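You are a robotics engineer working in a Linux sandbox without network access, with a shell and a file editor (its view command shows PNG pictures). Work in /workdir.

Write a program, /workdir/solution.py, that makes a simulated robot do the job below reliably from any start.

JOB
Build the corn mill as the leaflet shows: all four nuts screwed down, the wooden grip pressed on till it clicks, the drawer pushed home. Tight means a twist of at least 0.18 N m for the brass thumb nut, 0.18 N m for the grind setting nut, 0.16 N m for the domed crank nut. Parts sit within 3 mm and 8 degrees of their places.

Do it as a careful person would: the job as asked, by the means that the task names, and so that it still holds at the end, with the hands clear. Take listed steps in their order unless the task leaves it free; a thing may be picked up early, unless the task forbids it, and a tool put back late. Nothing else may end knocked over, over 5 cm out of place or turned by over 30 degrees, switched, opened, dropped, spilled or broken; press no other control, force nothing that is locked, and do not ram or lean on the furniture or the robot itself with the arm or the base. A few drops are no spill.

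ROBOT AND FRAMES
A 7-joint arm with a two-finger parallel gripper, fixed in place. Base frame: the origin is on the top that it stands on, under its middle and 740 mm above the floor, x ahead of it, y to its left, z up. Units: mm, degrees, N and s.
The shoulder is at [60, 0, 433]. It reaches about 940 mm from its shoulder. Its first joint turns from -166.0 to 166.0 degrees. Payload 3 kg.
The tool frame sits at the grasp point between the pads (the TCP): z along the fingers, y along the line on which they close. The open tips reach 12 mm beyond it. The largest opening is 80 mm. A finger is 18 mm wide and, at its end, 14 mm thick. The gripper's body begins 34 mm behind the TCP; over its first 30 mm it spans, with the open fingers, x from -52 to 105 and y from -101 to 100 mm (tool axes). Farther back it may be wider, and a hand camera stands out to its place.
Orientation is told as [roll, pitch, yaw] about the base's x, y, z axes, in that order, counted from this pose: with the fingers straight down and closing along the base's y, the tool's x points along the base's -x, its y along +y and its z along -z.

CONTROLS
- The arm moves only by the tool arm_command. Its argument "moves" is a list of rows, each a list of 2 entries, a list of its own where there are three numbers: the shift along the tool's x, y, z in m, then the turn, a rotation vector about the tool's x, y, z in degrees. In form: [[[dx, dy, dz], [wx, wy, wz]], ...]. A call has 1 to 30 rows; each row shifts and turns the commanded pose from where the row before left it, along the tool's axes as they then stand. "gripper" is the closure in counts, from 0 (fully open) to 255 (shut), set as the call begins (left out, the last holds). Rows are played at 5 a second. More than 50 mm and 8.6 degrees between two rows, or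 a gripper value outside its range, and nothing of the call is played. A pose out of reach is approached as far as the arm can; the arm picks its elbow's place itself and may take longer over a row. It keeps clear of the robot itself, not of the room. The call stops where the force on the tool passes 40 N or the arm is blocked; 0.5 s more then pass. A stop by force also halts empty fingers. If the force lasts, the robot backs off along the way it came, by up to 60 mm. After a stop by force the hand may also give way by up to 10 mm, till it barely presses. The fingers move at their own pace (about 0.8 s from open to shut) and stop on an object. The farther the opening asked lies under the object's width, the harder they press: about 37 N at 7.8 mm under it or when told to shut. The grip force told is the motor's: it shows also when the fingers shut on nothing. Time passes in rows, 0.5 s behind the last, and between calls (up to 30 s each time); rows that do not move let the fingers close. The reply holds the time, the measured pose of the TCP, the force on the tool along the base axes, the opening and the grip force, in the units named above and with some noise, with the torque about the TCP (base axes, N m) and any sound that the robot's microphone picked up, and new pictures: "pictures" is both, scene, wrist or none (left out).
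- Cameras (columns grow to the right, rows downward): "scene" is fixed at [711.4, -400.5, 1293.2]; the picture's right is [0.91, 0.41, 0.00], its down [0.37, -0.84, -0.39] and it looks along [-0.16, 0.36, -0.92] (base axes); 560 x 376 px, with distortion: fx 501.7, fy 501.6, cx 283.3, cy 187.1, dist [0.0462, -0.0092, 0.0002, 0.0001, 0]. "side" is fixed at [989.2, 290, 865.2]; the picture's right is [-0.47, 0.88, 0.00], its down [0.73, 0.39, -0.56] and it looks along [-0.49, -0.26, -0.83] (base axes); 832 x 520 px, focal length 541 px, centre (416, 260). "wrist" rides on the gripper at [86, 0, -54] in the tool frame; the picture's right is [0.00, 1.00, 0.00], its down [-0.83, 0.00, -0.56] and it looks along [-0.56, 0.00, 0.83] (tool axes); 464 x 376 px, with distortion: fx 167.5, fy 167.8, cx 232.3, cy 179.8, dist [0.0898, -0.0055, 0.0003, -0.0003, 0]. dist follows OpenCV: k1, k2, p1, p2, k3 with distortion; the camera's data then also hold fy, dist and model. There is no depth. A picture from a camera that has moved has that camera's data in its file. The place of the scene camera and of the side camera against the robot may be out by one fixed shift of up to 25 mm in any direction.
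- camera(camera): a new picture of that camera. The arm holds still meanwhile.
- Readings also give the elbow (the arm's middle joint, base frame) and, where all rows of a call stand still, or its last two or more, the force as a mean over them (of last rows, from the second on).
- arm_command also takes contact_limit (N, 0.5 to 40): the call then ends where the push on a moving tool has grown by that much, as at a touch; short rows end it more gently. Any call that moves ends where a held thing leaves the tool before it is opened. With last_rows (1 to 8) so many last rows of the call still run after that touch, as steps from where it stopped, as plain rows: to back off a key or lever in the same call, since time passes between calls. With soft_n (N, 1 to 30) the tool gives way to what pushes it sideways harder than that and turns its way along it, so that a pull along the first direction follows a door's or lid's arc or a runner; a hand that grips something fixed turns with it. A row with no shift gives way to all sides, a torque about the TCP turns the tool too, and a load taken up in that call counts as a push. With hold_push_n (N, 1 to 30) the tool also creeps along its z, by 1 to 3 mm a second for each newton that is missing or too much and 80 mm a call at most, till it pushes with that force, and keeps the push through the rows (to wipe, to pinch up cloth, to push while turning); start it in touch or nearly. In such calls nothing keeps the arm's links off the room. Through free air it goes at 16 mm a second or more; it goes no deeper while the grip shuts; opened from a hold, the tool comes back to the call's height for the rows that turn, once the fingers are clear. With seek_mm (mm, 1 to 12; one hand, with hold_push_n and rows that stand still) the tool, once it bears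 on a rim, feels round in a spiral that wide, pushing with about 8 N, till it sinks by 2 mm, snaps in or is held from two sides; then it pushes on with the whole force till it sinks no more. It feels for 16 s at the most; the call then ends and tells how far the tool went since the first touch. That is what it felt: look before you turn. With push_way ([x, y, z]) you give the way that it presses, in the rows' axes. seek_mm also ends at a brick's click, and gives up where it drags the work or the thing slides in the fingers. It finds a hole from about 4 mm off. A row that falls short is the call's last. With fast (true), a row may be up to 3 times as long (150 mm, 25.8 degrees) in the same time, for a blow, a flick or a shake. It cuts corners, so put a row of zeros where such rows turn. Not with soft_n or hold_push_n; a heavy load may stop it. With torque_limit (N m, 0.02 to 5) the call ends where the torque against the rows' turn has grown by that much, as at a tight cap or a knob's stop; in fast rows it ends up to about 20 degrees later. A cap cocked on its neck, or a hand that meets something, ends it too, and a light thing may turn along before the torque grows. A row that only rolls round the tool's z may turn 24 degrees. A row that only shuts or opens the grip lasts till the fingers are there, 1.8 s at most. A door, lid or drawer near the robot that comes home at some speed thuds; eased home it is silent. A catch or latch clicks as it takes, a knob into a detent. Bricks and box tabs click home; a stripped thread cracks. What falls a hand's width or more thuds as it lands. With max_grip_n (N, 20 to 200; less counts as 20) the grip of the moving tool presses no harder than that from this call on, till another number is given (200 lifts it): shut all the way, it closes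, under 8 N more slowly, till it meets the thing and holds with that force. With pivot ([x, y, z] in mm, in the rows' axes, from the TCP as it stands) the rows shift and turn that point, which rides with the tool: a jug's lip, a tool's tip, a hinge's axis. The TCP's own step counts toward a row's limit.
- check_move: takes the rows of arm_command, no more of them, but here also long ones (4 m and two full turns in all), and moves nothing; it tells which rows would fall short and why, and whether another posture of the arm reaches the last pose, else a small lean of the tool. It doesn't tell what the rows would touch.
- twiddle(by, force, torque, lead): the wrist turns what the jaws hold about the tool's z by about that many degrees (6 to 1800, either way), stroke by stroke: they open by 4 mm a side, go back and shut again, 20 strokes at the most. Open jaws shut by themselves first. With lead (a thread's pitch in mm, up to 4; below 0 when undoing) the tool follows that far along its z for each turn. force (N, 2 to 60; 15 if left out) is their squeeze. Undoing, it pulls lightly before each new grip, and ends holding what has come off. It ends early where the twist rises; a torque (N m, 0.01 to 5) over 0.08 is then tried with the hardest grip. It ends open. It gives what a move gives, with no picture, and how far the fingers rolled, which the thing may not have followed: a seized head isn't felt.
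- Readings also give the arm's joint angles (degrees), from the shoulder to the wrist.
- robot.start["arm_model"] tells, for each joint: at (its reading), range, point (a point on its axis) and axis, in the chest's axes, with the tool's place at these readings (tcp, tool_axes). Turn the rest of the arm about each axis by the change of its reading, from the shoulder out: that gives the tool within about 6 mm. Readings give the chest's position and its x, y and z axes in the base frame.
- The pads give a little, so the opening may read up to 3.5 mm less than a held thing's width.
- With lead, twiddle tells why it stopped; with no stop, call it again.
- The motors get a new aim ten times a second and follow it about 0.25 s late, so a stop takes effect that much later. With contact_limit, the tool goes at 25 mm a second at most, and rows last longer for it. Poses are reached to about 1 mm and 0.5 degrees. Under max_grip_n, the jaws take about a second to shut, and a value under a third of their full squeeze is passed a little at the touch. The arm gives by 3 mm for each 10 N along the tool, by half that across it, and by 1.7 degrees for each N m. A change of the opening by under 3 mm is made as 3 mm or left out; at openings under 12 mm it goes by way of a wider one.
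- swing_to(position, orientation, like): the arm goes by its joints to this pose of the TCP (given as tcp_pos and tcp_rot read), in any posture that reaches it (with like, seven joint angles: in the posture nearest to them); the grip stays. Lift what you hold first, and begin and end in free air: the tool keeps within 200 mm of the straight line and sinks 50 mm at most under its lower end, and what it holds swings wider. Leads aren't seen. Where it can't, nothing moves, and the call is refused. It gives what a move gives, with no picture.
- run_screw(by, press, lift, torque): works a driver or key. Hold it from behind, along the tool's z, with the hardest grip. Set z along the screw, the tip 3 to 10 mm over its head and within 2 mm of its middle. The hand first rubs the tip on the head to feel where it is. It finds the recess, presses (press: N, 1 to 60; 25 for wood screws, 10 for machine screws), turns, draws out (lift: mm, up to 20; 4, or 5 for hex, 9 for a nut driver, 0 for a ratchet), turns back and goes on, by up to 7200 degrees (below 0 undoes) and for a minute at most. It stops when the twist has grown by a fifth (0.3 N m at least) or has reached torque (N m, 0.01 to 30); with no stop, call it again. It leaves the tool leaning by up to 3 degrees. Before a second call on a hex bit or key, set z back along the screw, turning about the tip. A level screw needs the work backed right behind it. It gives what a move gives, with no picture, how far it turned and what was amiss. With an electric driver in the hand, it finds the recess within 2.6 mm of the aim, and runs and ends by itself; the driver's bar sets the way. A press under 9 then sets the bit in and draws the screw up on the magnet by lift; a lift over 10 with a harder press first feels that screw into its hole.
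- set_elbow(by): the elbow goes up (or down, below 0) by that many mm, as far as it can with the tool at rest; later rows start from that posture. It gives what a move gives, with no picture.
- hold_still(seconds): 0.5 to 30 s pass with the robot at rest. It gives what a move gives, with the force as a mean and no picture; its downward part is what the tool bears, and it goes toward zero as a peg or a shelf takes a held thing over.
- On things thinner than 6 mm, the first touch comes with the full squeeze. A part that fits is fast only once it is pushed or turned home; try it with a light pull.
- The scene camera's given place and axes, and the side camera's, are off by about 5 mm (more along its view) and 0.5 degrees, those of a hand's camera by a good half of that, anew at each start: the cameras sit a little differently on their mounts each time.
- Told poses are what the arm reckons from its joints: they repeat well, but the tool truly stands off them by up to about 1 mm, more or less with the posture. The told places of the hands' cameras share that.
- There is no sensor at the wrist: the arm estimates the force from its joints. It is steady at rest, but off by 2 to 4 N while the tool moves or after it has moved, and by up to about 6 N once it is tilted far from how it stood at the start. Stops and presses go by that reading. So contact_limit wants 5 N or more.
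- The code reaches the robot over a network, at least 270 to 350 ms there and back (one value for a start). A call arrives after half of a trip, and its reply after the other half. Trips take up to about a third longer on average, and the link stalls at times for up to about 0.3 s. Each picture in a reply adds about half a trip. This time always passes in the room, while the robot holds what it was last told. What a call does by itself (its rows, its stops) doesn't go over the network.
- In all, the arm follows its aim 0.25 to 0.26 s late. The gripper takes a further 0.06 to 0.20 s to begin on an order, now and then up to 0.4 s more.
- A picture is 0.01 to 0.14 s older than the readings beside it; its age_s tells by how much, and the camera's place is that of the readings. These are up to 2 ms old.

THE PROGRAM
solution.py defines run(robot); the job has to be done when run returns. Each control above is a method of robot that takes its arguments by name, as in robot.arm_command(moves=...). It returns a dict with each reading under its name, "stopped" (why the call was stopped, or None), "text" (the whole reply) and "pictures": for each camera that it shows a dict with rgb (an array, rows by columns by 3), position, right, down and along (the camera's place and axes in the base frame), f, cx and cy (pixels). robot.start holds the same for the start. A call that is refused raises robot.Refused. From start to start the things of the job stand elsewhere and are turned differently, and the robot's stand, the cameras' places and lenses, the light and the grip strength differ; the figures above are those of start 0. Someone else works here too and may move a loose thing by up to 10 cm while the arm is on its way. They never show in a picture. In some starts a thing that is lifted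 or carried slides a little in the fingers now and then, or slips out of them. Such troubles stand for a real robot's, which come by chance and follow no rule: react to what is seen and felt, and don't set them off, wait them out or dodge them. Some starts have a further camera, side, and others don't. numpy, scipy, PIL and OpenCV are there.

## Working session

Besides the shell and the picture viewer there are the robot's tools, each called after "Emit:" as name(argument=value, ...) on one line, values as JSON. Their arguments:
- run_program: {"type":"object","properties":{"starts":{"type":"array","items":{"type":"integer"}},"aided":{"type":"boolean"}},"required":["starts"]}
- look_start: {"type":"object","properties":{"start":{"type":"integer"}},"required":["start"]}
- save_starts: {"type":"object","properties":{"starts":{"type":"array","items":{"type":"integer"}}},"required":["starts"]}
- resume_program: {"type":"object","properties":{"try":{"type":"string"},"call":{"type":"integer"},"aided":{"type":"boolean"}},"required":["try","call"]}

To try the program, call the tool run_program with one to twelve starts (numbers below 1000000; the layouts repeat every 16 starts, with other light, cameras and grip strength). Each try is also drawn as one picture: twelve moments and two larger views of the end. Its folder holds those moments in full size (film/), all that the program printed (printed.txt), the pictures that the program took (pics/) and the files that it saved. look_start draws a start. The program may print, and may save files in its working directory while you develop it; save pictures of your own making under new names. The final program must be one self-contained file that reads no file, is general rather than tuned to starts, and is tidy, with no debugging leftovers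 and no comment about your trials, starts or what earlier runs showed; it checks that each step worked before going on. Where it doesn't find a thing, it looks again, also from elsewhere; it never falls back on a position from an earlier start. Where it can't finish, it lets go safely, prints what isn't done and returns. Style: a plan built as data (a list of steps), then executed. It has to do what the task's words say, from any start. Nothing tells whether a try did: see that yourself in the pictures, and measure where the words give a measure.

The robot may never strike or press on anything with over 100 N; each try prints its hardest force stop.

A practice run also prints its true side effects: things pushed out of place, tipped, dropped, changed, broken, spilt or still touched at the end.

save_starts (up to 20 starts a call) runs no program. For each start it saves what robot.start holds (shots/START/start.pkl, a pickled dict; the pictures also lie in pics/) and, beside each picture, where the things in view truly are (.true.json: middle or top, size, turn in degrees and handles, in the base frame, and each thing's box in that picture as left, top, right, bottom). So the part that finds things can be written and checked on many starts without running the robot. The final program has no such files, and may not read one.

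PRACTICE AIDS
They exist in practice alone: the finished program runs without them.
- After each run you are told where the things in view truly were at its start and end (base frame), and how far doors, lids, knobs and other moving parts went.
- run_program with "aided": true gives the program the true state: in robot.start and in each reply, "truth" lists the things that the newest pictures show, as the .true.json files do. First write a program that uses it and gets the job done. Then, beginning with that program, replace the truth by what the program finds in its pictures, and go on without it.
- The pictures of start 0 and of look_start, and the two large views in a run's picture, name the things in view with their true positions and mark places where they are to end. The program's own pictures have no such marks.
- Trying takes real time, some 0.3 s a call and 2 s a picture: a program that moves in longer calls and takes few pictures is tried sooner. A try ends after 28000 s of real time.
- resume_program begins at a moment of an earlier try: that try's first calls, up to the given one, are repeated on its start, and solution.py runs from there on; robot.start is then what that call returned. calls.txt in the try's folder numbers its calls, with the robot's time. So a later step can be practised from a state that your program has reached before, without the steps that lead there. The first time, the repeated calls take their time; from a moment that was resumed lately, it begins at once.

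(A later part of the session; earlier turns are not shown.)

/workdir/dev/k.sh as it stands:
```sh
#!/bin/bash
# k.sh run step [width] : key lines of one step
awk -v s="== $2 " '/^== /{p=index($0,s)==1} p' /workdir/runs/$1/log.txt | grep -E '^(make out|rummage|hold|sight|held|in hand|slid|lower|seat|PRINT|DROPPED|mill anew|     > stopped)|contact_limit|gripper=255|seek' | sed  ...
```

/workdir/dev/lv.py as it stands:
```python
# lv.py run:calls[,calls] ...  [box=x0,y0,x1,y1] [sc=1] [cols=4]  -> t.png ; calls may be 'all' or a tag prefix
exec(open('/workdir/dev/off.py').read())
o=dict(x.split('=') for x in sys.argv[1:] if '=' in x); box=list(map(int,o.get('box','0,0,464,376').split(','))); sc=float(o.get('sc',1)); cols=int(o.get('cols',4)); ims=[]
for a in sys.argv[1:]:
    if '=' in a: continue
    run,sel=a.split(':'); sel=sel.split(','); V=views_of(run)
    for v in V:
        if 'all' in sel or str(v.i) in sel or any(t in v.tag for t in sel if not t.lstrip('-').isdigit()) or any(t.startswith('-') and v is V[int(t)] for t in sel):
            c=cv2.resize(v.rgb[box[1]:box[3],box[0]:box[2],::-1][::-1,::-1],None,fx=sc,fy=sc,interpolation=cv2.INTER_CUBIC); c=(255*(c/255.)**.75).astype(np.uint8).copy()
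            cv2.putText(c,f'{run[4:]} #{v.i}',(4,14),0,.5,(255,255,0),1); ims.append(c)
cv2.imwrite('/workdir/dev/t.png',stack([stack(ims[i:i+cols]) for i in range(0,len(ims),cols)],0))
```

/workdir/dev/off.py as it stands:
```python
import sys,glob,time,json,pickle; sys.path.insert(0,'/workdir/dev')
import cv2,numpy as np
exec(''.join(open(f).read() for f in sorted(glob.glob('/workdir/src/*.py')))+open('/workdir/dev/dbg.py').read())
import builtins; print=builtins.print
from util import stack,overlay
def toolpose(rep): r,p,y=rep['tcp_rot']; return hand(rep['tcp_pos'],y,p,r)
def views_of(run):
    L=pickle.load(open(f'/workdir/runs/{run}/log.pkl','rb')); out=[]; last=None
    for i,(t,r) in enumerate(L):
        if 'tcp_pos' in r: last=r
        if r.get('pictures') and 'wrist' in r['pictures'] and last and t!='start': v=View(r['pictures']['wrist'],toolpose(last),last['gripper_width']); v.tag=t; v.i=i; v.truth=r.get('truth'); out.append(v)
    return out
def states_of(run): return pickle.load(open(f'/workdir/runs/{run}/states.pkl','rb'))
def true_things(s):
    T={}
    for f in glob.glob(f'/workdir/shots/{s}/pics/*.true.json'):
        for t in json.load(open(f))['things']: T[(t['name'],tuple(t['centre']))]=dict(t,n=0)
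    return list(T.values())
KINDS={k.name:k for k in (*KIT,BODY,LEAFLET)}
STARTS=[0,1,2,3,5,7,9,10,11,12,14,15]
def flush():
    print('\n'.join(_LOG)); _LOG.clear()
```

```bash
cd /workdir; f(){ bash dev/k.sh 023_start$1 $2 ${4:-135} | grep -v -E '^(sight mill|rummage|#[0-9]+ arm[0-9]+ (contact_limit=15|gripper))' | sed -E 's/ F\[[^]]*\]//; s/make out ([a-z ]+) [0-9.]+ \[(\([^)]*\)),.*\] col/mo \2 col/' | sed -n $3; echo; }; f 300 6 3,7p; f 311 4 3,22p; f 313 1 5,22p;  f 304 1 5,14p
```

```text
sight hopper 0.74 [0.2,-0.1,0,0,0,-0] TRUE[0.1,-0.4,0] y-0
#189 arm9 contact_limit=8 p[408.1,-688.9,57.4] r[0.1,0,11.1] w15.6 g0
held 4.1 [-0.1,-0.1,-0.3,0.2,0.1,0.1]
DROPPED hopper 4 9 [321,-617,188]
PRINT the hopper slipped out

sight ring burr 0.59 [-0.6,0.2,0,0,0,-4.7] TRUE[-1.2,-0.8,0] y5
#118 arm9 contact_limit=8 p[796.8,13.5,32.5] r[0.1,42.1,142.7] w64.5 g0
held 52 [0,0.6,-0.3,0.2,-0.1,0.1]
DROPPED ring burr 7 10 [596,-146,207]
in hand 0.3 [-0.2,0,-1.6,-0,0,-0.4] TRUE[-63.7,252,-219.4] y-18 tilt90 TRUE[-63.5,252,-217.8] y-17 tilt90
lower [-0.7,-0.2,206.6] yaw -180 lean 0.2 TRUE[-65.2,252.3,-219.6] y-18 tilt90
seat ring burr 0.31 [-0.3,0.1,0.2,-0.1,-0.4,-1.4] TRUE[-64.5,252.2,-93] y-18 tilt90
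seat ring burr 0.26 [-0.3,-0.5,-0.6,0.5,-0.5,-0.4] TRUE[-64.5,252.2,-93] y-18 tilt90
mo (0.23,26) col 0.97 [526.4,-183.5,111.8] yaw 117.5 lean 88.9 T
PRINT the ring burr does not sit on its seat
mo (0.68,89) col 0.86 [528.2,113.7,25.3] yaw 56.4 lean 89.5 TRUE[-3.2,-11.7,-38.3] 
hold 42 0 173 [478,13,29,61,-44,25] 0 to [326,-14,29,104,32,8] [209.9,-84,36.8] yaw 88.2 lean 173.0
sight ring burr 0.56 [-0.1,-0.2,0.1,0.4,-1.8,0.5] TRUE[-3.4,-11.6,-38.2] y-14 tilt90
sight ring burr 0.72 [-0.1,0,0.1,-0.2,0.5,-0] TRUE[-3.4,-11.5,-38.1] y-6 tilt90
#180 arm10 contact_limit=8 p[526.2,105.3,27.5] r[-0.3,49.3,73.3] w72 g0.1
held 59.8 [0.6,-0,-0.2,0.1,-0.1,0]
#186 arm11 contact_limit=6 p[376.9,-77.1,28.7] r[-0.1,-33.1,90.4] w59.8 g33.7
mo (0.3,28) col 0.86 [377.2,-78,7.1] yaw 150.7 lean 2.9 TRUE[-0.2,
hold 30 0 132 [326,-14,31,74,-3,-1] 0 to [550,-16,161,48,0,0] [0,0,137] yaw -60 lean 0.0
sight ring burr 0.57 [0.1,-0,0.2,-0.7,-0.6,-0.2] TRUE[-0.2,-0,0.8] y1

held 4.6 [0,0.2,-0.7,-0.3,0.3,-0.1]
DROPPED drawer 4 11 [714,77,103]
PRINT the drawer slipped out
mo (0.29,2) col 0.65 [749.3,123.1,0] yaw -149.9 lean 0 TRUE[2.5,-3.
mo (0.32,6) col 0.87 [750.7,123.2,0] yaw -150.4 lean 0 TRUE[1.1,-3.
mo (0.25,12) col 0.75 [349.7,-253.8,24.7] yaw 81.7 lean 58.6 TRUE[402.1,373
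mo (0.3,54) col 0.67 [898.4,-301.2,51.6] yaw 63.8 lean 60 TRUE[-14
mo (0.23,37) col 0.82 [645,-63.9,124.5] yaw 102.2 lean 55.8 TRUE[106
mo (0.23,6) col 0.83 [451.6,-12.3,6.7] yaw -92.8 lean 20.4 TRUE[300.2,131.9,-
mo (0.4,55) col 0.66 [748.4,-13.6,45.5] yaw 7.3 lean 55.2 TRUE[3.3,133.2,-52.
mo (0.22,23) col 0.85 [705.3,51.1,4.8] yaw 91.2 lean 18.3 TRUE[46.5,68.4,-11
mo (0.39,62) col 0.92 [871.8,-297.4,54.2] yaw 81.4 lean 62 TRUE[-120
mo (0.27,23) col 0.66 [451.9,-0.8,8] yaw -90.7 lean 0 TRUE[299.9,120.
mo (0.21,24) col 0.04 [515.7,-157.7,80] yaw -96.3 lean 0 TRUE[236,2
mo (0.26,4) col 0.86 [494.3,-46.5,-4.1] yaw -0.8 lean 3.7 TRUE[257.4,166,-2.
PRINT the drawer is not to be seen
mo (0.44,19) col 0.31 [752.8,117.1,1.2] yaw -150.2 lean 18.6 TRUE[-1
mo (0.27,28) col 0.92 [809.7,15.1,0] yaw 29.9 lean 0 TRUE[-57.9,104.5

held 4.7 [0,-1.8,0.1,-0.3,-0.1,0.2]
DROPPED drawer 5 11 [602,125,96]
PRINT the drawer slipped out
mo (0.65,26) col 0.48 [663.8,109.4,21.2] yaw 173.6 lean 25.8 TRUE[-8.4,0.7,-24.2] y-1 tilt26
hold 15 0 22 [628,8,74,-104,2,2] 28 to [483,1,51,-76,0,0] [0,-115,12] yaw 0 lean 0.0
sight drawer 0.7 [-0.1,0,0.1,-0,0.1,-0] TRUE[-8.5,0.8,-24.4] y-1 tilt26
sight drawer 0.68 [-0.1,-0,0.2,-0.1,-0.1,-0.1] TRUE[-8.5,0.7,-24.6] y-1 tilt26
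#67 arm9 contact_limit=8 p[682.1,86,74.1] r[-2.3,1.7,-95.7] w18.3 g0.1
PRINT the jaws did not get hold of the drawer
mo (0.41,10) col 0.32 [661.3,113.3,16.8] yaw 168.1 lean 19.9 TRUE[-7
```

```bash
cd /workdir; c(){ awk -v s="== $2 " '/^== /{p=index($0,s)==1} p' runs/023_start$1/log.txt | grep -B1 '^make out' | grep camera | sed -n ${3:-1}p | sed -E 's/^#([0-9]+).*/\1/'; }; python3 dev/lv.py 023_start300:$(c 300 6) 023_start311:$(c 311 4) 023_start313:$(c 313 1) 023_start304:$(c 304 1) 023_start306:$(c 306 1) 023_start309:$(c 309 9) 023_start304:12,14 023_start305:$(c 305 13) cols=3 sc=0.9
```

```text
bash:  5731 Killed                     python3 dev/lv.py 023_start300:$(c 300 6) 023_start311:$(c 311 4) 023_start313:$(c 313 1) 023_start304:$(c 304 1) 023_start306:$(c 306 1) 023_start309:$(c 309 9) 023_start304:12,14 023_start305:$(c 305 13) cols=3 sc=0.9
```

View /workdir/dev/t.png

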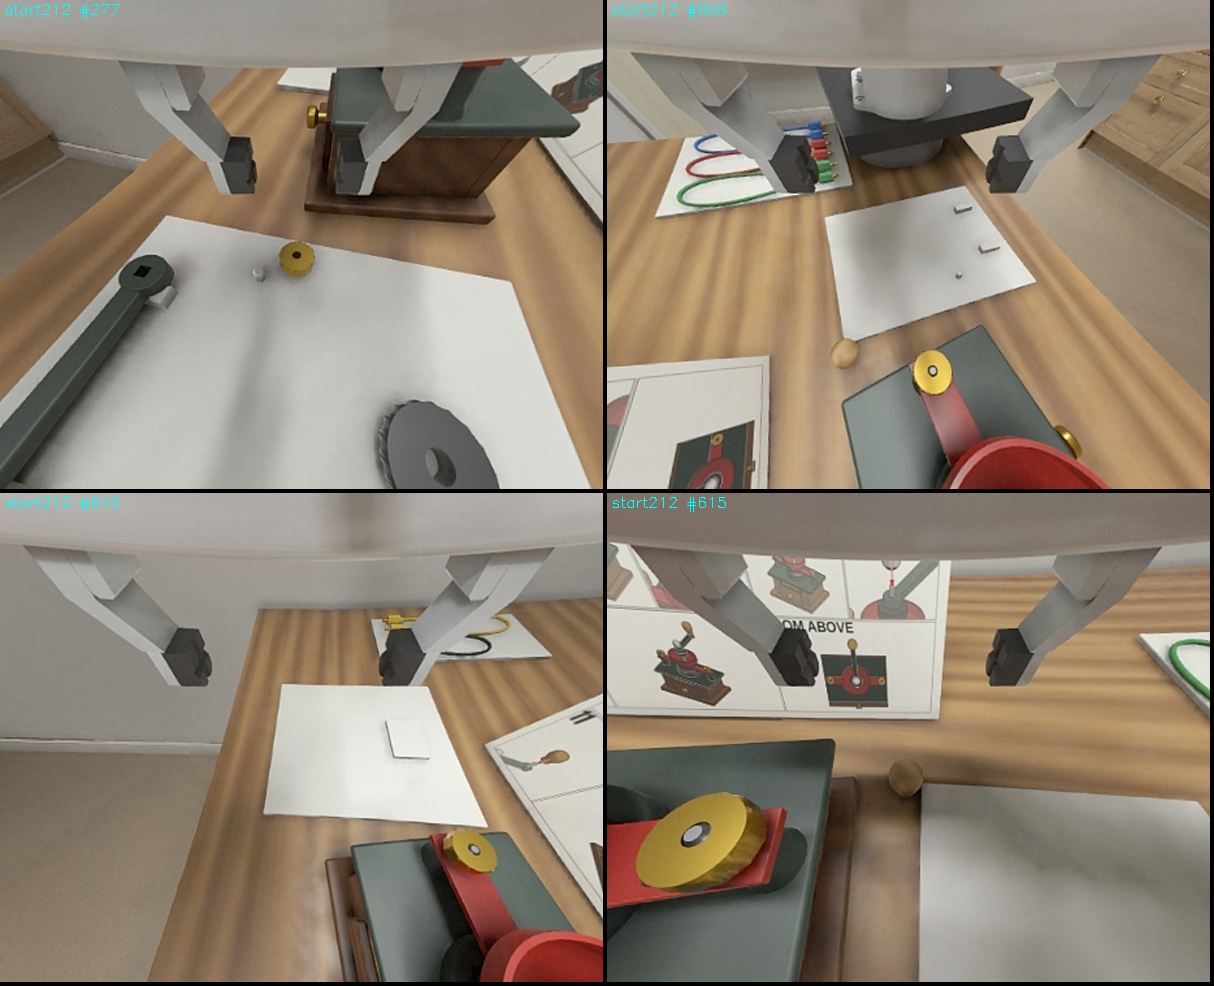

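```bash
cd /workdir && wc -l src/*.py && cat src/a_core.py src/b_hand.py src/c_shapes.py
```

```text
  339 src/a_core.py
   25 src/b_hand.py
  151 src/c_shapes.py
   62 src/d_fit.py
  145 src/d_gfind.py
  187 src/e_arm.py
  245 src/f_bench.py
  149 src/g_hold.py
  241 src/h_job.py
  256 src/i_steps.py
 1800 total
from collections.abc import Callable
from dataclasses import dataclass, field, replace
from functools import cache, cached_property
from itertools import combinations, islice, product

import cv2
import numpy as np
from scipy import fft
from scipy.optimize import linear_sum_assignment
from scipy.spatial import ConvexHull
from scipy.spatial.transform import Rotation

# ---------------------------------------------------------------- poses (4 x 4 matrices, mm and degrees)

FAR = 2000.0
UP = np.array([0.0, 0.0, 1.0])
DOWN = np.diag([-1.0, 1.0, -1.0, 1.0])


def pose(x=0.0, y=0.0, z=0.0, yaw=0.0, pitch=0.0, roll=0.0):
    matrix = np.eye(4)
    matrix[:3, :3] = Rotation.from_euler("xyz", [roll, pitch, yaw], degrees=True).as_matrix()
    matrix[:3, 3] = x, y, z
    return matrix


def twist(vector):
    """The pose of a shift (first three numbers) and a rotation vector (last three)."""
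    matrix = np.eye(4)
    matrix[:3, :3] = Rotation.from_rotvec(vector[3:], degrees=True).as_matrix()
    matrix[:3, 3] = vector[:3]
    return matrix


def untwist(matrix):
    return np.r_[matrix[:3, 3], Rotation.from_matrix(matrix[:3, :3]).as_rotvec(degrees=True)]


def inverse(matrix):
    return np.linalg.inv(matrix)


def apply(matrix, points):
    return np.asarray(points, float) @ matrix[:3, :3].T + matrix[:3, 3]


def heading(matrix):
    return np.degrees(np.arctan2(matrix[1, 0], matrix[0, 0]))


def lean(matrix):
    return np.degrees(np.arccos(np.clip(matrix[2, 2], -1, 1)))


def gap(a, b):
    """How far apart two poses are, seen from above."""
    return np.linalg.norm(a[:2, 3] - b[:2, 3])


def wrap(angle, period=360.0):
    return (angle + period / 2) % period - period / 2


def unit(vector):
    return vector / (np.linalg.norm(vector, axis=-1, keepdims=True) + 1e-9)


# ---------------------------------------------------------------- outline models

def rectangle(x0, x1, y0, y1):
    return [(x0, y0), (x1, y0), (x1, y1), (x0, y1)]


def regular(sides, radius, phase=0.0, at=(0.0, 0.0)):
    angles = np.radians(phase + np.arange(sides) * 360.0 / sides)
    return np.c_[np.cos(angles), np.sin(angles)] * radius + at


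class Shape:
    """A thing's creases and round flanks, with the convex solids that can hide them."""

    def __init__(self, spacing=2.0):
        self.spacing = spacing
        self.points, self.tangents = np.zeros((0, 3)), np.zeros((0, 3))
        self.flanks, self.balls, self.solids, self.hulls = [], [], [], []

    def add(self, points, tangents):
        self.points = np.vstack([self.points, points])
        self.tangents = np.vstack([self.tangents, np.broadcast_to(tangents, np.shape(points))])
        return self

    def shares(self, length):
        count = max(2, int(length / self.spacing + 0.37))
        return ((np.arange(count) + 0.5) / count)[:, None]

    def line(self, a, b):
        a, b = np.array(a, float), np.array(b, float)
        return self.add(a + self.shares(np.linalg.norm(b - a)) * (b - a), unit(b - a))

    def loop(self, corners, z):
        for a, b in zip(corners, np.roll(corners, -1, axis=0)):
            self.line((*a, z), (*b, z))
        return self

    def circle(self, radius, z, at=(0.0, 0.0)):
        angle = 2 * np.pi * self.shares(max(2 * np.pi * radius, 12 * self.spacing))
        cos, sin = np.cos(angle), np.sin(angle)
        return self.add(np.c_[at[0] + radius * cos, at[1] + radius * sin, 0 * cos + z], np.c_[-sin, cos, 0 * cos])

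    def solid(self, corners):
        hull = ConvexHull(corners)
        self.hulls.append(hull)
        self.solids.append(hull.equations[np.unique(hull.equations.round(4), axis=0, return_index=True)[1]])
        return self

    @cached_property
    def corners(self):
        return np.vstack([hull.points for hull in self.hulls])

    @cached_property
    def cloud(self):
        """Points spread over the solids' faces: closely on small solids, loosely on large ones."""
        clouds = []
        for hull in self.hulls:
            spacing, points = np.clip(np.sqrt(hull.area) / 45, 2.5, 9), []
            for a, b, c in hull.points[hull.simplices]:
                count = int(np.linalg.norm([a - b, b - c, c - a], axis=1).max() / spacing) + 1
                u, v = np.array(np.triu_indices(count + 1))[..., None] / count
                points.extend(a + u * (b - a) + (1 - v) * (c - a))
            points = np.array(points)
            points = points[np.argsort(-np.abs((points - points.mean(axis=0)) / np.ptp(points, axis=0)).sum(axis=1))]
            clouds.append(points[np.unique(np.round(points / spacing), axis=0, return_index=True)[1]])
        return np.vstack(clouds)

    def way_out(self, place, points, direction, margin):
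        """How far the solids at that place, grown by the margin, must go in a direction to leave the points behind."""
        across = unit(np.cross(direction, (1.0, 0.1, 0.0)))
        axes = np.array([across, np.cross(direction, across), direction])
        own, theirs = axes @ apply(place, self.corners).T, axes @ points.T
        near = (theirs > own.min(axis=1)[:, None] - 1.5 * margin).all(axis=0)
        near &= (theirs < own.max(axis=1)[:, None] + 1.5 * margin)[:2].all(axis=0)
        points, way = apply(inverse(place), points[near]), 0.0
        for planes in self.solids if near.any() else ():
            rate = 1e-9 - planes[:, :3] @ (direction @ place[:3, :3])
            bounds = (margin - planes[:, 3:] - planes[:, :3] @ points.T) / rate[:, None]
            enter, leave = bounds[rate < 0].max(axis=0), bounds[rate > 0].min(axis=0)
            way = leave[leave > enter].max(initial=way)
        return way

    def block(self, corners, z0, z1):
        return self.solid([(*corner, z) for corner in corners for z in (z0, z1)])

    def prism(self, corners, z0, z1):
        for corner in corners:
            self.line((*corner, z0), (*corner, z1))
        return self.loop(corners, z0).loop(corners, z1).block(corners, z0, z1)

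    def lathe(self, profile, at=(0.0, 0.0), rims=(0, -1)):
        """A turned form, from (radius, z) pairs going up; rims lists the pairs that show as creases."""
        for (r0, z0), (r1, z1) in zip(profile, profile[1:]):
            self.flanks.append((at, r0, z0, r1, z1))
            self.solid([(*c, z) for r, z in ((r0, z0), (r1, z1)) for c in regular(14, r, 0, at)])
        for index in rims:
            self.circle(*profile[index], at)
        return self

    def shell(self, profile, wall):
        """A hollow turned form, with a crease at the top of each piece."""
        for (r0, z0), (r1, z1) in zip(profile, profile[1:]):
            self.circle(r1, z1).flanks.append(((0.0, 0.0), r0, z0, r1, z1))
            section = (r0, z0), (r0 - wall, z0), (r1, z1), (r1 - wall, z1)
            for phase in range(0, 360, 30):
                self.solid([(*corner, z) for r, z in section for corner in regular(12, r, phase)[:2]])
        return self

    def ball(self, radius, z):
        self.balls.append((np.array([0.0, 0.0, z]), radius))
        rings = [(radius * np.cos(angle), z + radius * np.sin(angle)) for angle in np.radians([-70, -35, 0, 35, 70])]
        return self.solid([(*corner, height) for r, height in rings for corner in regular(10, r)])

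    def edges(self, eye):
        """The creases, and the contours of flanks and balls as seen from the eye."""
        points, tangents = [self.points], [self.tangents]
        for centre, radius in self.balls:
            sight, share = unit(eye - centre), radius / np.linalg.norm(eye - centre)
            across = unit(np.cross(sight, (0.01, 0.02, 1.0)))
            angle = 2 * np.pi * self.shares(2 * np.pi * radius)
            spokes = np.cos(angle) * across + np.sin(angle) * np.cross(sight, across)
            points.append(centre + radius * (share * sight + np.sqrt(max(1 - share ** 2, 0)) * spokes))
            tangents.append(np.cross(sight, spokes))
        for at, r0, z0, r1, z1 in self.flanks:
            towards = eye[:2] - at
            cosine = (r0 + (r1 - r0) * (eye[2] - z0) / (z1 - z0)) / (np.linalg.norm(towards) + 1e-9)
            for side in (-1, 1) if abs(cosine) < 0.97 else ():
                angle = np.arctan2(towards[1], towards[0]) + side * np.arccos(cosine)
                a, b = (np.array([at[0] + r * np.cos(angle), at[1] + r * np.sin(angle), z])
                        for r, z in ((r0, z0), (r1, z1)))
                points.append(a + self.shares(np.hypot(r1 - r0, z1 - z0)) * (b - a))
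                tangents.append(np.broadcast_to(unit(b - a), points[-1].shape))
        return np.vstack(points), np.vstack(tangents)

    def cuts(self, points, eye, margin):
        """The share of each point's way to the eye that lies behind the solids, grown by the margin."""
        share = np.zeros(len(points))
        for planes in self.solids:
            start = points @ planes[:, :3].T + planes[:, 3] - margin
            end = eye @ planes[:, :3].T + planes[:, 3] - margin
            crossing = start / np.where(np.abs(start - end) < 1e-9, 1e-9, start - end)
            enter = np.where(start > 0, np.where(end > 0, 2.0, crossing), 0.0).max(axis=1)
            leave = np.where((start <= 0) & (end > 0), crossing, 1.0).min(axis=1)
            share = np.maximum(share, leave * (enter < leave))
< truncated lines 265-271 >
...------------- pictures

class View:
    """A picture with its camera; a hand camera's view also knows where the tool stood."""

    def __init__(self, picture, tool=None, opening=None):
        self.rgb = np.asarray(picture["rgb"])
        self.image = cv2.GaussianBlur(self.rgb.astype(np.float32), (0, 0), 0.6)
        axes = np.array([picture["right"], picture["down"], picture["along"]], float).T
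        self.told = np.eye(4)
        self.told[:3, :3] = Rotation.from_matrix(axes).as_matrix()
        self.told[:3, 3] = picture["position"]
        self.focal = np.array([picture["f"], picture.get("fy", picture["f"])])
        self.centre = np.array([picture["cx"], picture["cy"]])
        self.dist = np.array(picture.get("dist", np.zeros(5)), float)
        self.tool, self.opening = tool, opening
        self.camera = self.told
        self.depth = np.full(self.rgb.shape[:2], FAR)
        self.change = np.zeros(self.rgb.shape[:2], np.float32)
        darkest = self.image.min(axis=2)
        white = self.image[darkest >= np.percentile(darkest, 85)].mean(axis=0)
        self.tint = np.float32(np.log((self.image + 10) / (white + 10)) @ [[1, 0, 0], [-1, -1, 1], [0, 1, 0]])

    @cached_property
    def calm(self):
        """Near 1 where the picture is plain, near 0 on edges."""
        logs = np.log(self.image + 25)
        return 1 / (1 + (cv2.Sobel(logs, -1, 1, 0) ** 2 + cv2.Sobel(logs, -1, 0, 1) ** 2).sum(axis=2) / 0.36)

    def compare(self, earlier):
        """Notes how much each pixel has changed (0 to 1) since an earlier view from the same place."""
        now, before = np.log(self.image + 25), np.log(earlier.image + 25)
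        now -= np.median(now - before, axis=(0, 1))
        beyond = np.maximum(now - cv2.dilate(before, None), cv2.erode(before, None) - now).clip(0).sum(axis=2)
        self.change = np.where(earlier.depth < FAR, 0.25, beyond ** 2 / (beyond ** 2 + 0.3 ** 2)).astype(np.float32)
        return self

    def correct(self, mount):
        self.camera = self.told @ mount
        return self

    def pixels(self, local):
        """The pixels of points given in the camera's own axes."""
        depth = np.maximum(local[..., 2], 1.0)
        x, y = np.clip(local[..., 0] / depth, -2, 2), np.clip(local[..., 1] / depth, -2, 2)
        k1, k2, p1, p2, k3 = self.dist
        r2 = x * x + y * y
        gain = 1 + r2 * (k1 + r2 * (k2 + r2 * k3))
        bent = np.stack([x * gain + 2 * p1 * x * y + p2 * (r2 + 2 * x * x),
                         y * gain + p1 * (r2 + 2 * y * y) + 2 * p2 * x * y], axis=-1)
        return bent * self.focal + self.centre

    def project(self, points):
        return self.pixels(apply(inverse(self.camera), points))

    def inside(self, pixels, border=3):
        height, width = self.rgb.shape[:2]
        return ((pixels >= border) & (pixels <= (width - 1 - border, height - 1 - border))).all(axis=-1)

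    def sample(self, pixels, image=None):
        pixels = pixels.astype(np.float32)
        return cv2.remap(self.image if image is None else image, pixels[..., 0], pixels[..., 1],
                         cv2.INTER_CUBIC, borderMode=cv2.BORDER_REPLICATE)

    def covers(self, others):
        """The things that may stand in the line of sight: the given ones, and the hand."""
        hand_parts = () if self.tool is None else (PALM_COVER, fingers(round(self.opening)))
        return [*others, *((shape, self.tool) for shape in hand_parts)]

    def mask(self, others=()):
        """Notes how deep each pixel sees before it meets the hand or one of the others."""
        height, width = self.rgb.shape[:2]
        pixels = np.dstack(np.meshgrid(np.arange(2.0, width, 4), np.arange(2.0, height, 4)))
        rays = cv2.undistortPoints(((pixels - self.centre) / self.focal).reshape(-1, 1, 2), np.eye(3), self.dist)
        far = apply(self.camera, FAR * np.c_[rays[:, 0], np.ones(len(rays))])
        cut = np.zeros(len(far))
        for other, there in self.covers(others):
            back = inverse(there)
            cut = np.maximum(cut, other.cuts(apply(back, far), apply(back, self.camera[:3, 3]), 2.0))
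        cut = cv2.resize(cut.reshape(pixels.shape[:2]), (width, height), interpolation=cv2.INTER_NEAREST)
        self.depth = FAR * (1 - cv2.dilate(cut, np.ones((5, 5))))
        return self

    def sees(self, points):
        """The points' pixels, and which of them are in plain sight."""
        local = apply(inverse(self.camera), points)
        pixels = self.pixels(local)
        inside = self.inside(pixels)
        column, row = np.moveaxis(pixels * inside[..., None], -1, 0).astype(int)
        return pixels, inside & (local[..., 2] > 30) & (local[..., 2] < self.depth[row, column] + 6)

    def distance(self, place):
        return np.linalg.norm(self.camera[:3, 3] - place[:3, 3])

    def outline(self, shape, place, others=()):
        """The shape's visible edge points (in its own axes), their pixels and their normals."""
        eye = self.camera[:3, 3]
        own_eye = apply(inverse(place), eye)
        points, tangents = shape.edges(own_eye)
        world = apply(place, points)
        pixels = self.project(world)
        along = self.project(apply(place, points + 0.5 * tangents)) - pixels
        keep = self.inside(pixels) & ~shape.hides(points, own_eye)
        keep &= (world - eye) @ self.camera[:3, 2] > 20
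        for other, there in self.covers(others):
            back = inverse(there)
            keep &= ~other.hides(apply(back, world), apply(back, eye), 0.8)
        return np.flatnonzero(keep), points[keep], pixels[keep], unit(along[keep]) @ [[0, 1], [-1, 0]]

    def find_edges(self, pixels, normals, reach):
        """How far along each normal the nearest clear edge lies, and how clear it is (0 to 1)."""
        steps = np.arange(-np.ceil(2 * reach) - 2, np.ceil(2 * reach) + 2.5) / 2
        profile = self.sample(pixels[:, None] + steps[:, None] * normals[:, None])
        slope = np.linalg.norm(profile[:, 2:] - profile[:, :-2], axis=2)
        before, middle, after = slope[:, :-2], slope[:, 1:-1], slope[:, 2:]
        peaks = (middle >= before) & (middle > after)
        merit = peaks * np.sqrt(middle) * np.exp(-(steps[2:-2] / reach) ** 2)
        rows, best = np.arange(len(pixels)), merit.argmax(axis=1)
        before, middle, after = before[rows, best], middle[rows, best], after[rows, best]
        offset = steps[2:-2][best] + 0.25 * (before - after) / np.minimum(before - 2 * middle + after, -1e-6)
        found = peaks[rows, best]
        return np.where(found, offset, 0.0), found * middle ** 2 / (middle ** 2 + 8.0 ** 2)


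# ---------------------------------------------------------------- the hand, in the tool's axes

@cache
def fingers(opening):
    shape = Shape()
    for side in (-1, 1):
        def level(z, inner, outer, half):
            return [(x, side * (opening / 2 + y), z) for x in (-half, half) for y in (inner, outer)]
        shape.solid(level(12.5, -0.5, 14.5, 9.5) + level(-10, -0.5, 18, 9.5))
        shape.solid(level(-6, 2, 18, 9.5) + level(-40, 6, 28, 11))
    return shape


def palm_shape():
    """The gripper's body with the box on its one side, the camera on its other, and the wrist."""
    bar = [(17, 96, -33.5), (19, 101, -55), (24, 103, -80), (32, 103, -100), (32, 103, -130)]
    shape = Shape().solid([(sx * x, sy * y, z) for x, y, z in bar for sx in (-1, 1) for sy in (-1, 1)])
    shape.block(rectangle(-53, -20, -25, 25), -100, -41).block(rectangle(75, 107, -20, 20), -100, -48)
    return shape.block(rectangle(20, 90, -18, 18), -110, -70).block(regular(8, 62), -280, -110)


PALM = palm_shape()
PALM_COVER = Shape().block(rectangle(-32, 32, -104, 104), -90, -37)


# ---------------------------------------------------------------- the kit

BOARD, STUD_X, STUD_TOP, CRANK_LENGTH = 8.0, 83.1, 125.0, 104.5
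FLOORS = (0.0, BOARD, 80.0, 91.5, 108.5)  # the table, the kit's boards, the mill's plate and socket, the hopper's wings
STOREYS = (4.0, 84.0, 109.0)  # the floors, as far as a picture from afar tells them apart


def body_shape():
    """Origin on the table under the spindle; the drawer's opening faces -y."""
    shape = Shape(3.0)
    shape.prism(rectangle(-98.3, 98.3, -65.9, 65.9), 74.5, 80)
    shape.prism(rectangle(-99.8, 99.8, -84.8, 75.1), 0, 11)
    shape.prism(rectangle(-80.7, 80.7, -65, 65), 12, 74.5)
    slot = [(-45.4, -65, 12), (-45.4, -65, 58), (45.4, -65, 58), (45.4, -65, 12)]
    for a, b in zip(slot, slot[1:]):
        shape.line(a, b)
    shape.spacing = 1.5
    shape.lathe([(39.3, 80), (39.3, 91.5)]).loop(regular(6, 32.0, 30), 91.5)
    for x in (-STUD_X, STUD_X):
        shape.lathe([(12.9, 80), (10, 87), (10, 103.6)], (x, 0)).lathe([(2.5, 103.6), (2.5, STUD_TOP)], (x, 0), (-1,))
    shape.lathe([(4.9, 82), (4.9, 167)], rims=(-1,)).prism(regular(4, 5.0, 45), 167, 176.5)
    return shape.lathe([(2.9, 176.5), (2.9, 191.5)], rims=(-1,))


def drawer_shape():
    """Origin under the middle of the front panel's inner face; the box runs along +y."""
    shape = Shape(2.5).prism(rectangle(-43.6, 43.6, 0, 116), 0, 43).loop(rectangle(-38.9, 38.9, 0, 110.5), 43)
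    return shape.prism(rectangle(-49, 49, -8, 0), 0, 44.5)


def spring_shape():
    return Shape(1.5).lathe([(8.6, 1.2), (8.6, 14.8)]).circle(5.6, 1.2).circle(5.6, 14.8)


def ring_shape():
    shape = Shape(2.0).loop(regular(6, 30, 30), 0.5).loop(regular(6, 29.2, 30), 23.7).circle(19.8, 23.7)
    for corner in regular(6, 30, 30):
        shape.line((*corner, 1), (*corner, 23))
    return shape.circle(19.8, 0.5).block(regular(6, 30, 30), 0.5, 23)


def hopper_shape():
    shape = Shape(2.0).shell([(22, 5.5), (45.8, 28.4), (45.8, 41.8)], 2.0).circle(43.4, 41.8)
    shape.block(regular(12, 22), 1, 5.5)
    for side in (-1, 1):
        shape.prism(rectangle(side * 31, side * 96, -11.9, 11.9), 0, 4.5).circle(3.6, 4.5, (side * STUD_X, 0))
    return shape


def crank_shape():
    """Origin under the square hole; the arm runs along +x."""
    shape = Shape(1.5).lathe([(12.7, 0), (12.7, 11.5)]).loop(regular(4, 5.1, 45), 11.5)
    shape.prism(rectangle(11, CRANK_LENGTH - 8, -6.9, 6.9), 1.2, 9.6)
    end = (CRANK_LENGTH, 0)
    return shape.lathe([(11, 1), (11, 9.6)], end).lathe([(4, 9.6), (4, 27)], end, (-1,))


def nut_shape(bore, collar, collar_height, head, height):
    shape = Shape(1.5).lathe([(collar, 0), (collar, collar_height)], rims=(0,)).circle(bore, 0)
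    return shape.lathe([(head, collar_height), (head, height)]).circle(bore, height)


def domed_nut_shape():
    shape = Shape(1.5).lathe([(7.7, 0), (7.7, 3.5)], rims=(0,)).circle(3.1, 0)
    return shape.lathe([(11.5, 3.5), (11.5, 14.8)], rims=(0,)).ball(10.8, 12.5)


def grip_shape():
    return Shape(1.5).lathe([(9.2, 0), (9.8, 6.2), (14.9, 21.6)], rims=(0,)).ball(14.5, 25.7)


def leaflet_shape():
    """Origin under the middle of the lower edge; the sheet leans back towards +y."""
    shape = Shape(6.0).solid([(x, y, z) for x in (-210, 210) for y, z in ((0, 0), (0, 4), (150, 264), (195, 0))])
    for side in (-210, 210):
        shape.line((side, 0, 4), (side, 150, 264))
    return shape.line((-210, 0, 4), (210, 0, 4)).line((-200, 50, 90.7), (200, 50, 90.7))


def spots(radius, z):
    return [(*corner, z) for corner in regular(8, radius, 10)]


@dataclass(frozen=True, eq=False)
class Kind:
    """What a part looks like. The tint is log red/green, log blue/green and log green/white, at the probes."""
    name: str
    shape: Shape
    probes: list
    tint: tuple
    tint_spread: tuple = (0.06, 0.07, 0.3)
    period: float = 0.0  # the turn after which it looks the same; 0 for a round part
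    laid_out: float = BOARD  # the height at which it stands in the kit
    tumbles: tuple = ()  # the ways other than upright in which it can lie, as (pitch, roll)
    two_faced: bool = False  # whether it is the same upside down

    @cached_property
    def middle(self):
        return (self.shape.corners.min(axis=0) + self.shape.corners.max(axis=0)) / 2

    @cached_property
    def size(self):
        return np.ptp(self.shape.corners, axis=0).max()

    def foot(self, place):
        return apply(place, self.shape.corners)[:, 2].min()

    def rests(self, floor, propped=()):
        """Its poses on a level floor, and those in which it is propped up by the given angles."""
        angles = [(0, 0), *self.tumbles, *((pitch, 0) for pitch in propped)]
        turns = [pose(pitch=pitch, roll=roll) @ pose(*-self.middle) for pitch, roll in angles]
        return [pose(z=floor - self.foot(turn)) @ turn for turn in turns]

    def upright(self, place, floor):
        """The pose in which it would stand on that floor, with its middle over the same spot."""
        return pose(*apply(place, self.middle)[:2], floor, heading(place)) @ pose(*-self.middle[:2])

    def face_up(self, place):
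        flipped = place @ pose(*self.middle, pitch=180) @ pose(*-self.middle)
        return flipped if self.two_faced and lean(place) > 90 else place

    def slack(self, across, up=0.0, tip=0.0, turn=4.0):
        return np.array([across, across, up, tip, tip, turn if self.period else 0.0])


BODY = Kind("body", body_shape(), [(x, y, 80) for x in (-60, -45, 45, 60) for y in (-50, -25, 25, 50)],
            (-0.1, -0.02, -1.05), (0.07, 0.07, 0.45), 360, 0.0)
LEAFLET = Kind("leaflet", leaflet_shape(), [(x, y, 4 + 1.73 * y) for x in range(-200, 201, 25) for y in (5, 12)],
               (0, 0, -0.15), (0.07, 0.07, 0.35), 360, 0.0)
DRAWER = Kind("drawer", drawer_shape(), [(x, y, 30) for x in (-30, 0, 30) for y in (15, 45, 75, 100)],
              (0.26, -0.37, -0.9), (0.08, 0.12, 0.35), 360)
SPRING = Kind("spring", spring_shape(), spots(5, 8),
              (0.01, 0, -0.65), (0.06, 0.07, 0.4), tumbles=((90, 0),), two_faced=True)
RING = Kind("ring burr", ring_shape(), spots(23, 20),
            (0, 0.01, -0.7), (0.06, 0.07, 0.5), 60, tumbles=((90, 0),), two_faced=True)
CONE = Kind("cone burr", Shape(1.5).lathe([(16.6, 0), (9.1, 23), (9.1, 54)]).circle(5.3, 54),
            spots(7, 12) + spots(6, 35), (0.03, -0.01, -0.8), tumbles=((98, 0),))
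HOPPER = Kind("hopper", hopper_shape(), spots(36, 28) + [(x, 0, 4) for x in (-70, -60, 60, 70)],
              (1.05, -0.09, -1.45), (0.3, 0.15, 0.5), 180, 14.0)
THUMB_NUT = Kind("thumb nut", nut_shape(3.1, 6, 5.5, 12.3, 16.2), spots(8, 12),
                 (0.21, -0.8, -0.8), (0.12, 0.25, 0.9), tumbles=((90, 0), (180, 0)))
GRIND_NUT = Kind("grind nut", nut_shape(5, 9.8, 4, 20.3, 15.2), spots(13, 12),
                 (0.02, 0.04, -1.4), (0.07, 0.08, 0.4), tumbles=((90, 0), (180, 0)))
CRANK = Kind("crank", crank_shape(), [(x, 0, 7) for x in range(15, 100, 10)],
             (-0.05, 0, -0.9), (0.07, 0.07, 0.4), 360, 18.0, tumbles=((0, 92), (0, -92)))
DOMED_NUT = Kind("domed nut", domed_nut_shape(), spots(4, 15),
                 (0.02, -0.02, -0.45), tumbles=((90, 0), (150, 0)))
GRIP = Kind("wooden grip", grip_shape(), spots(7, 24),
            (0.24, -0.37, -0.5), (0.06, 0.11, 0.35), tumbles=((77, 0),))
```

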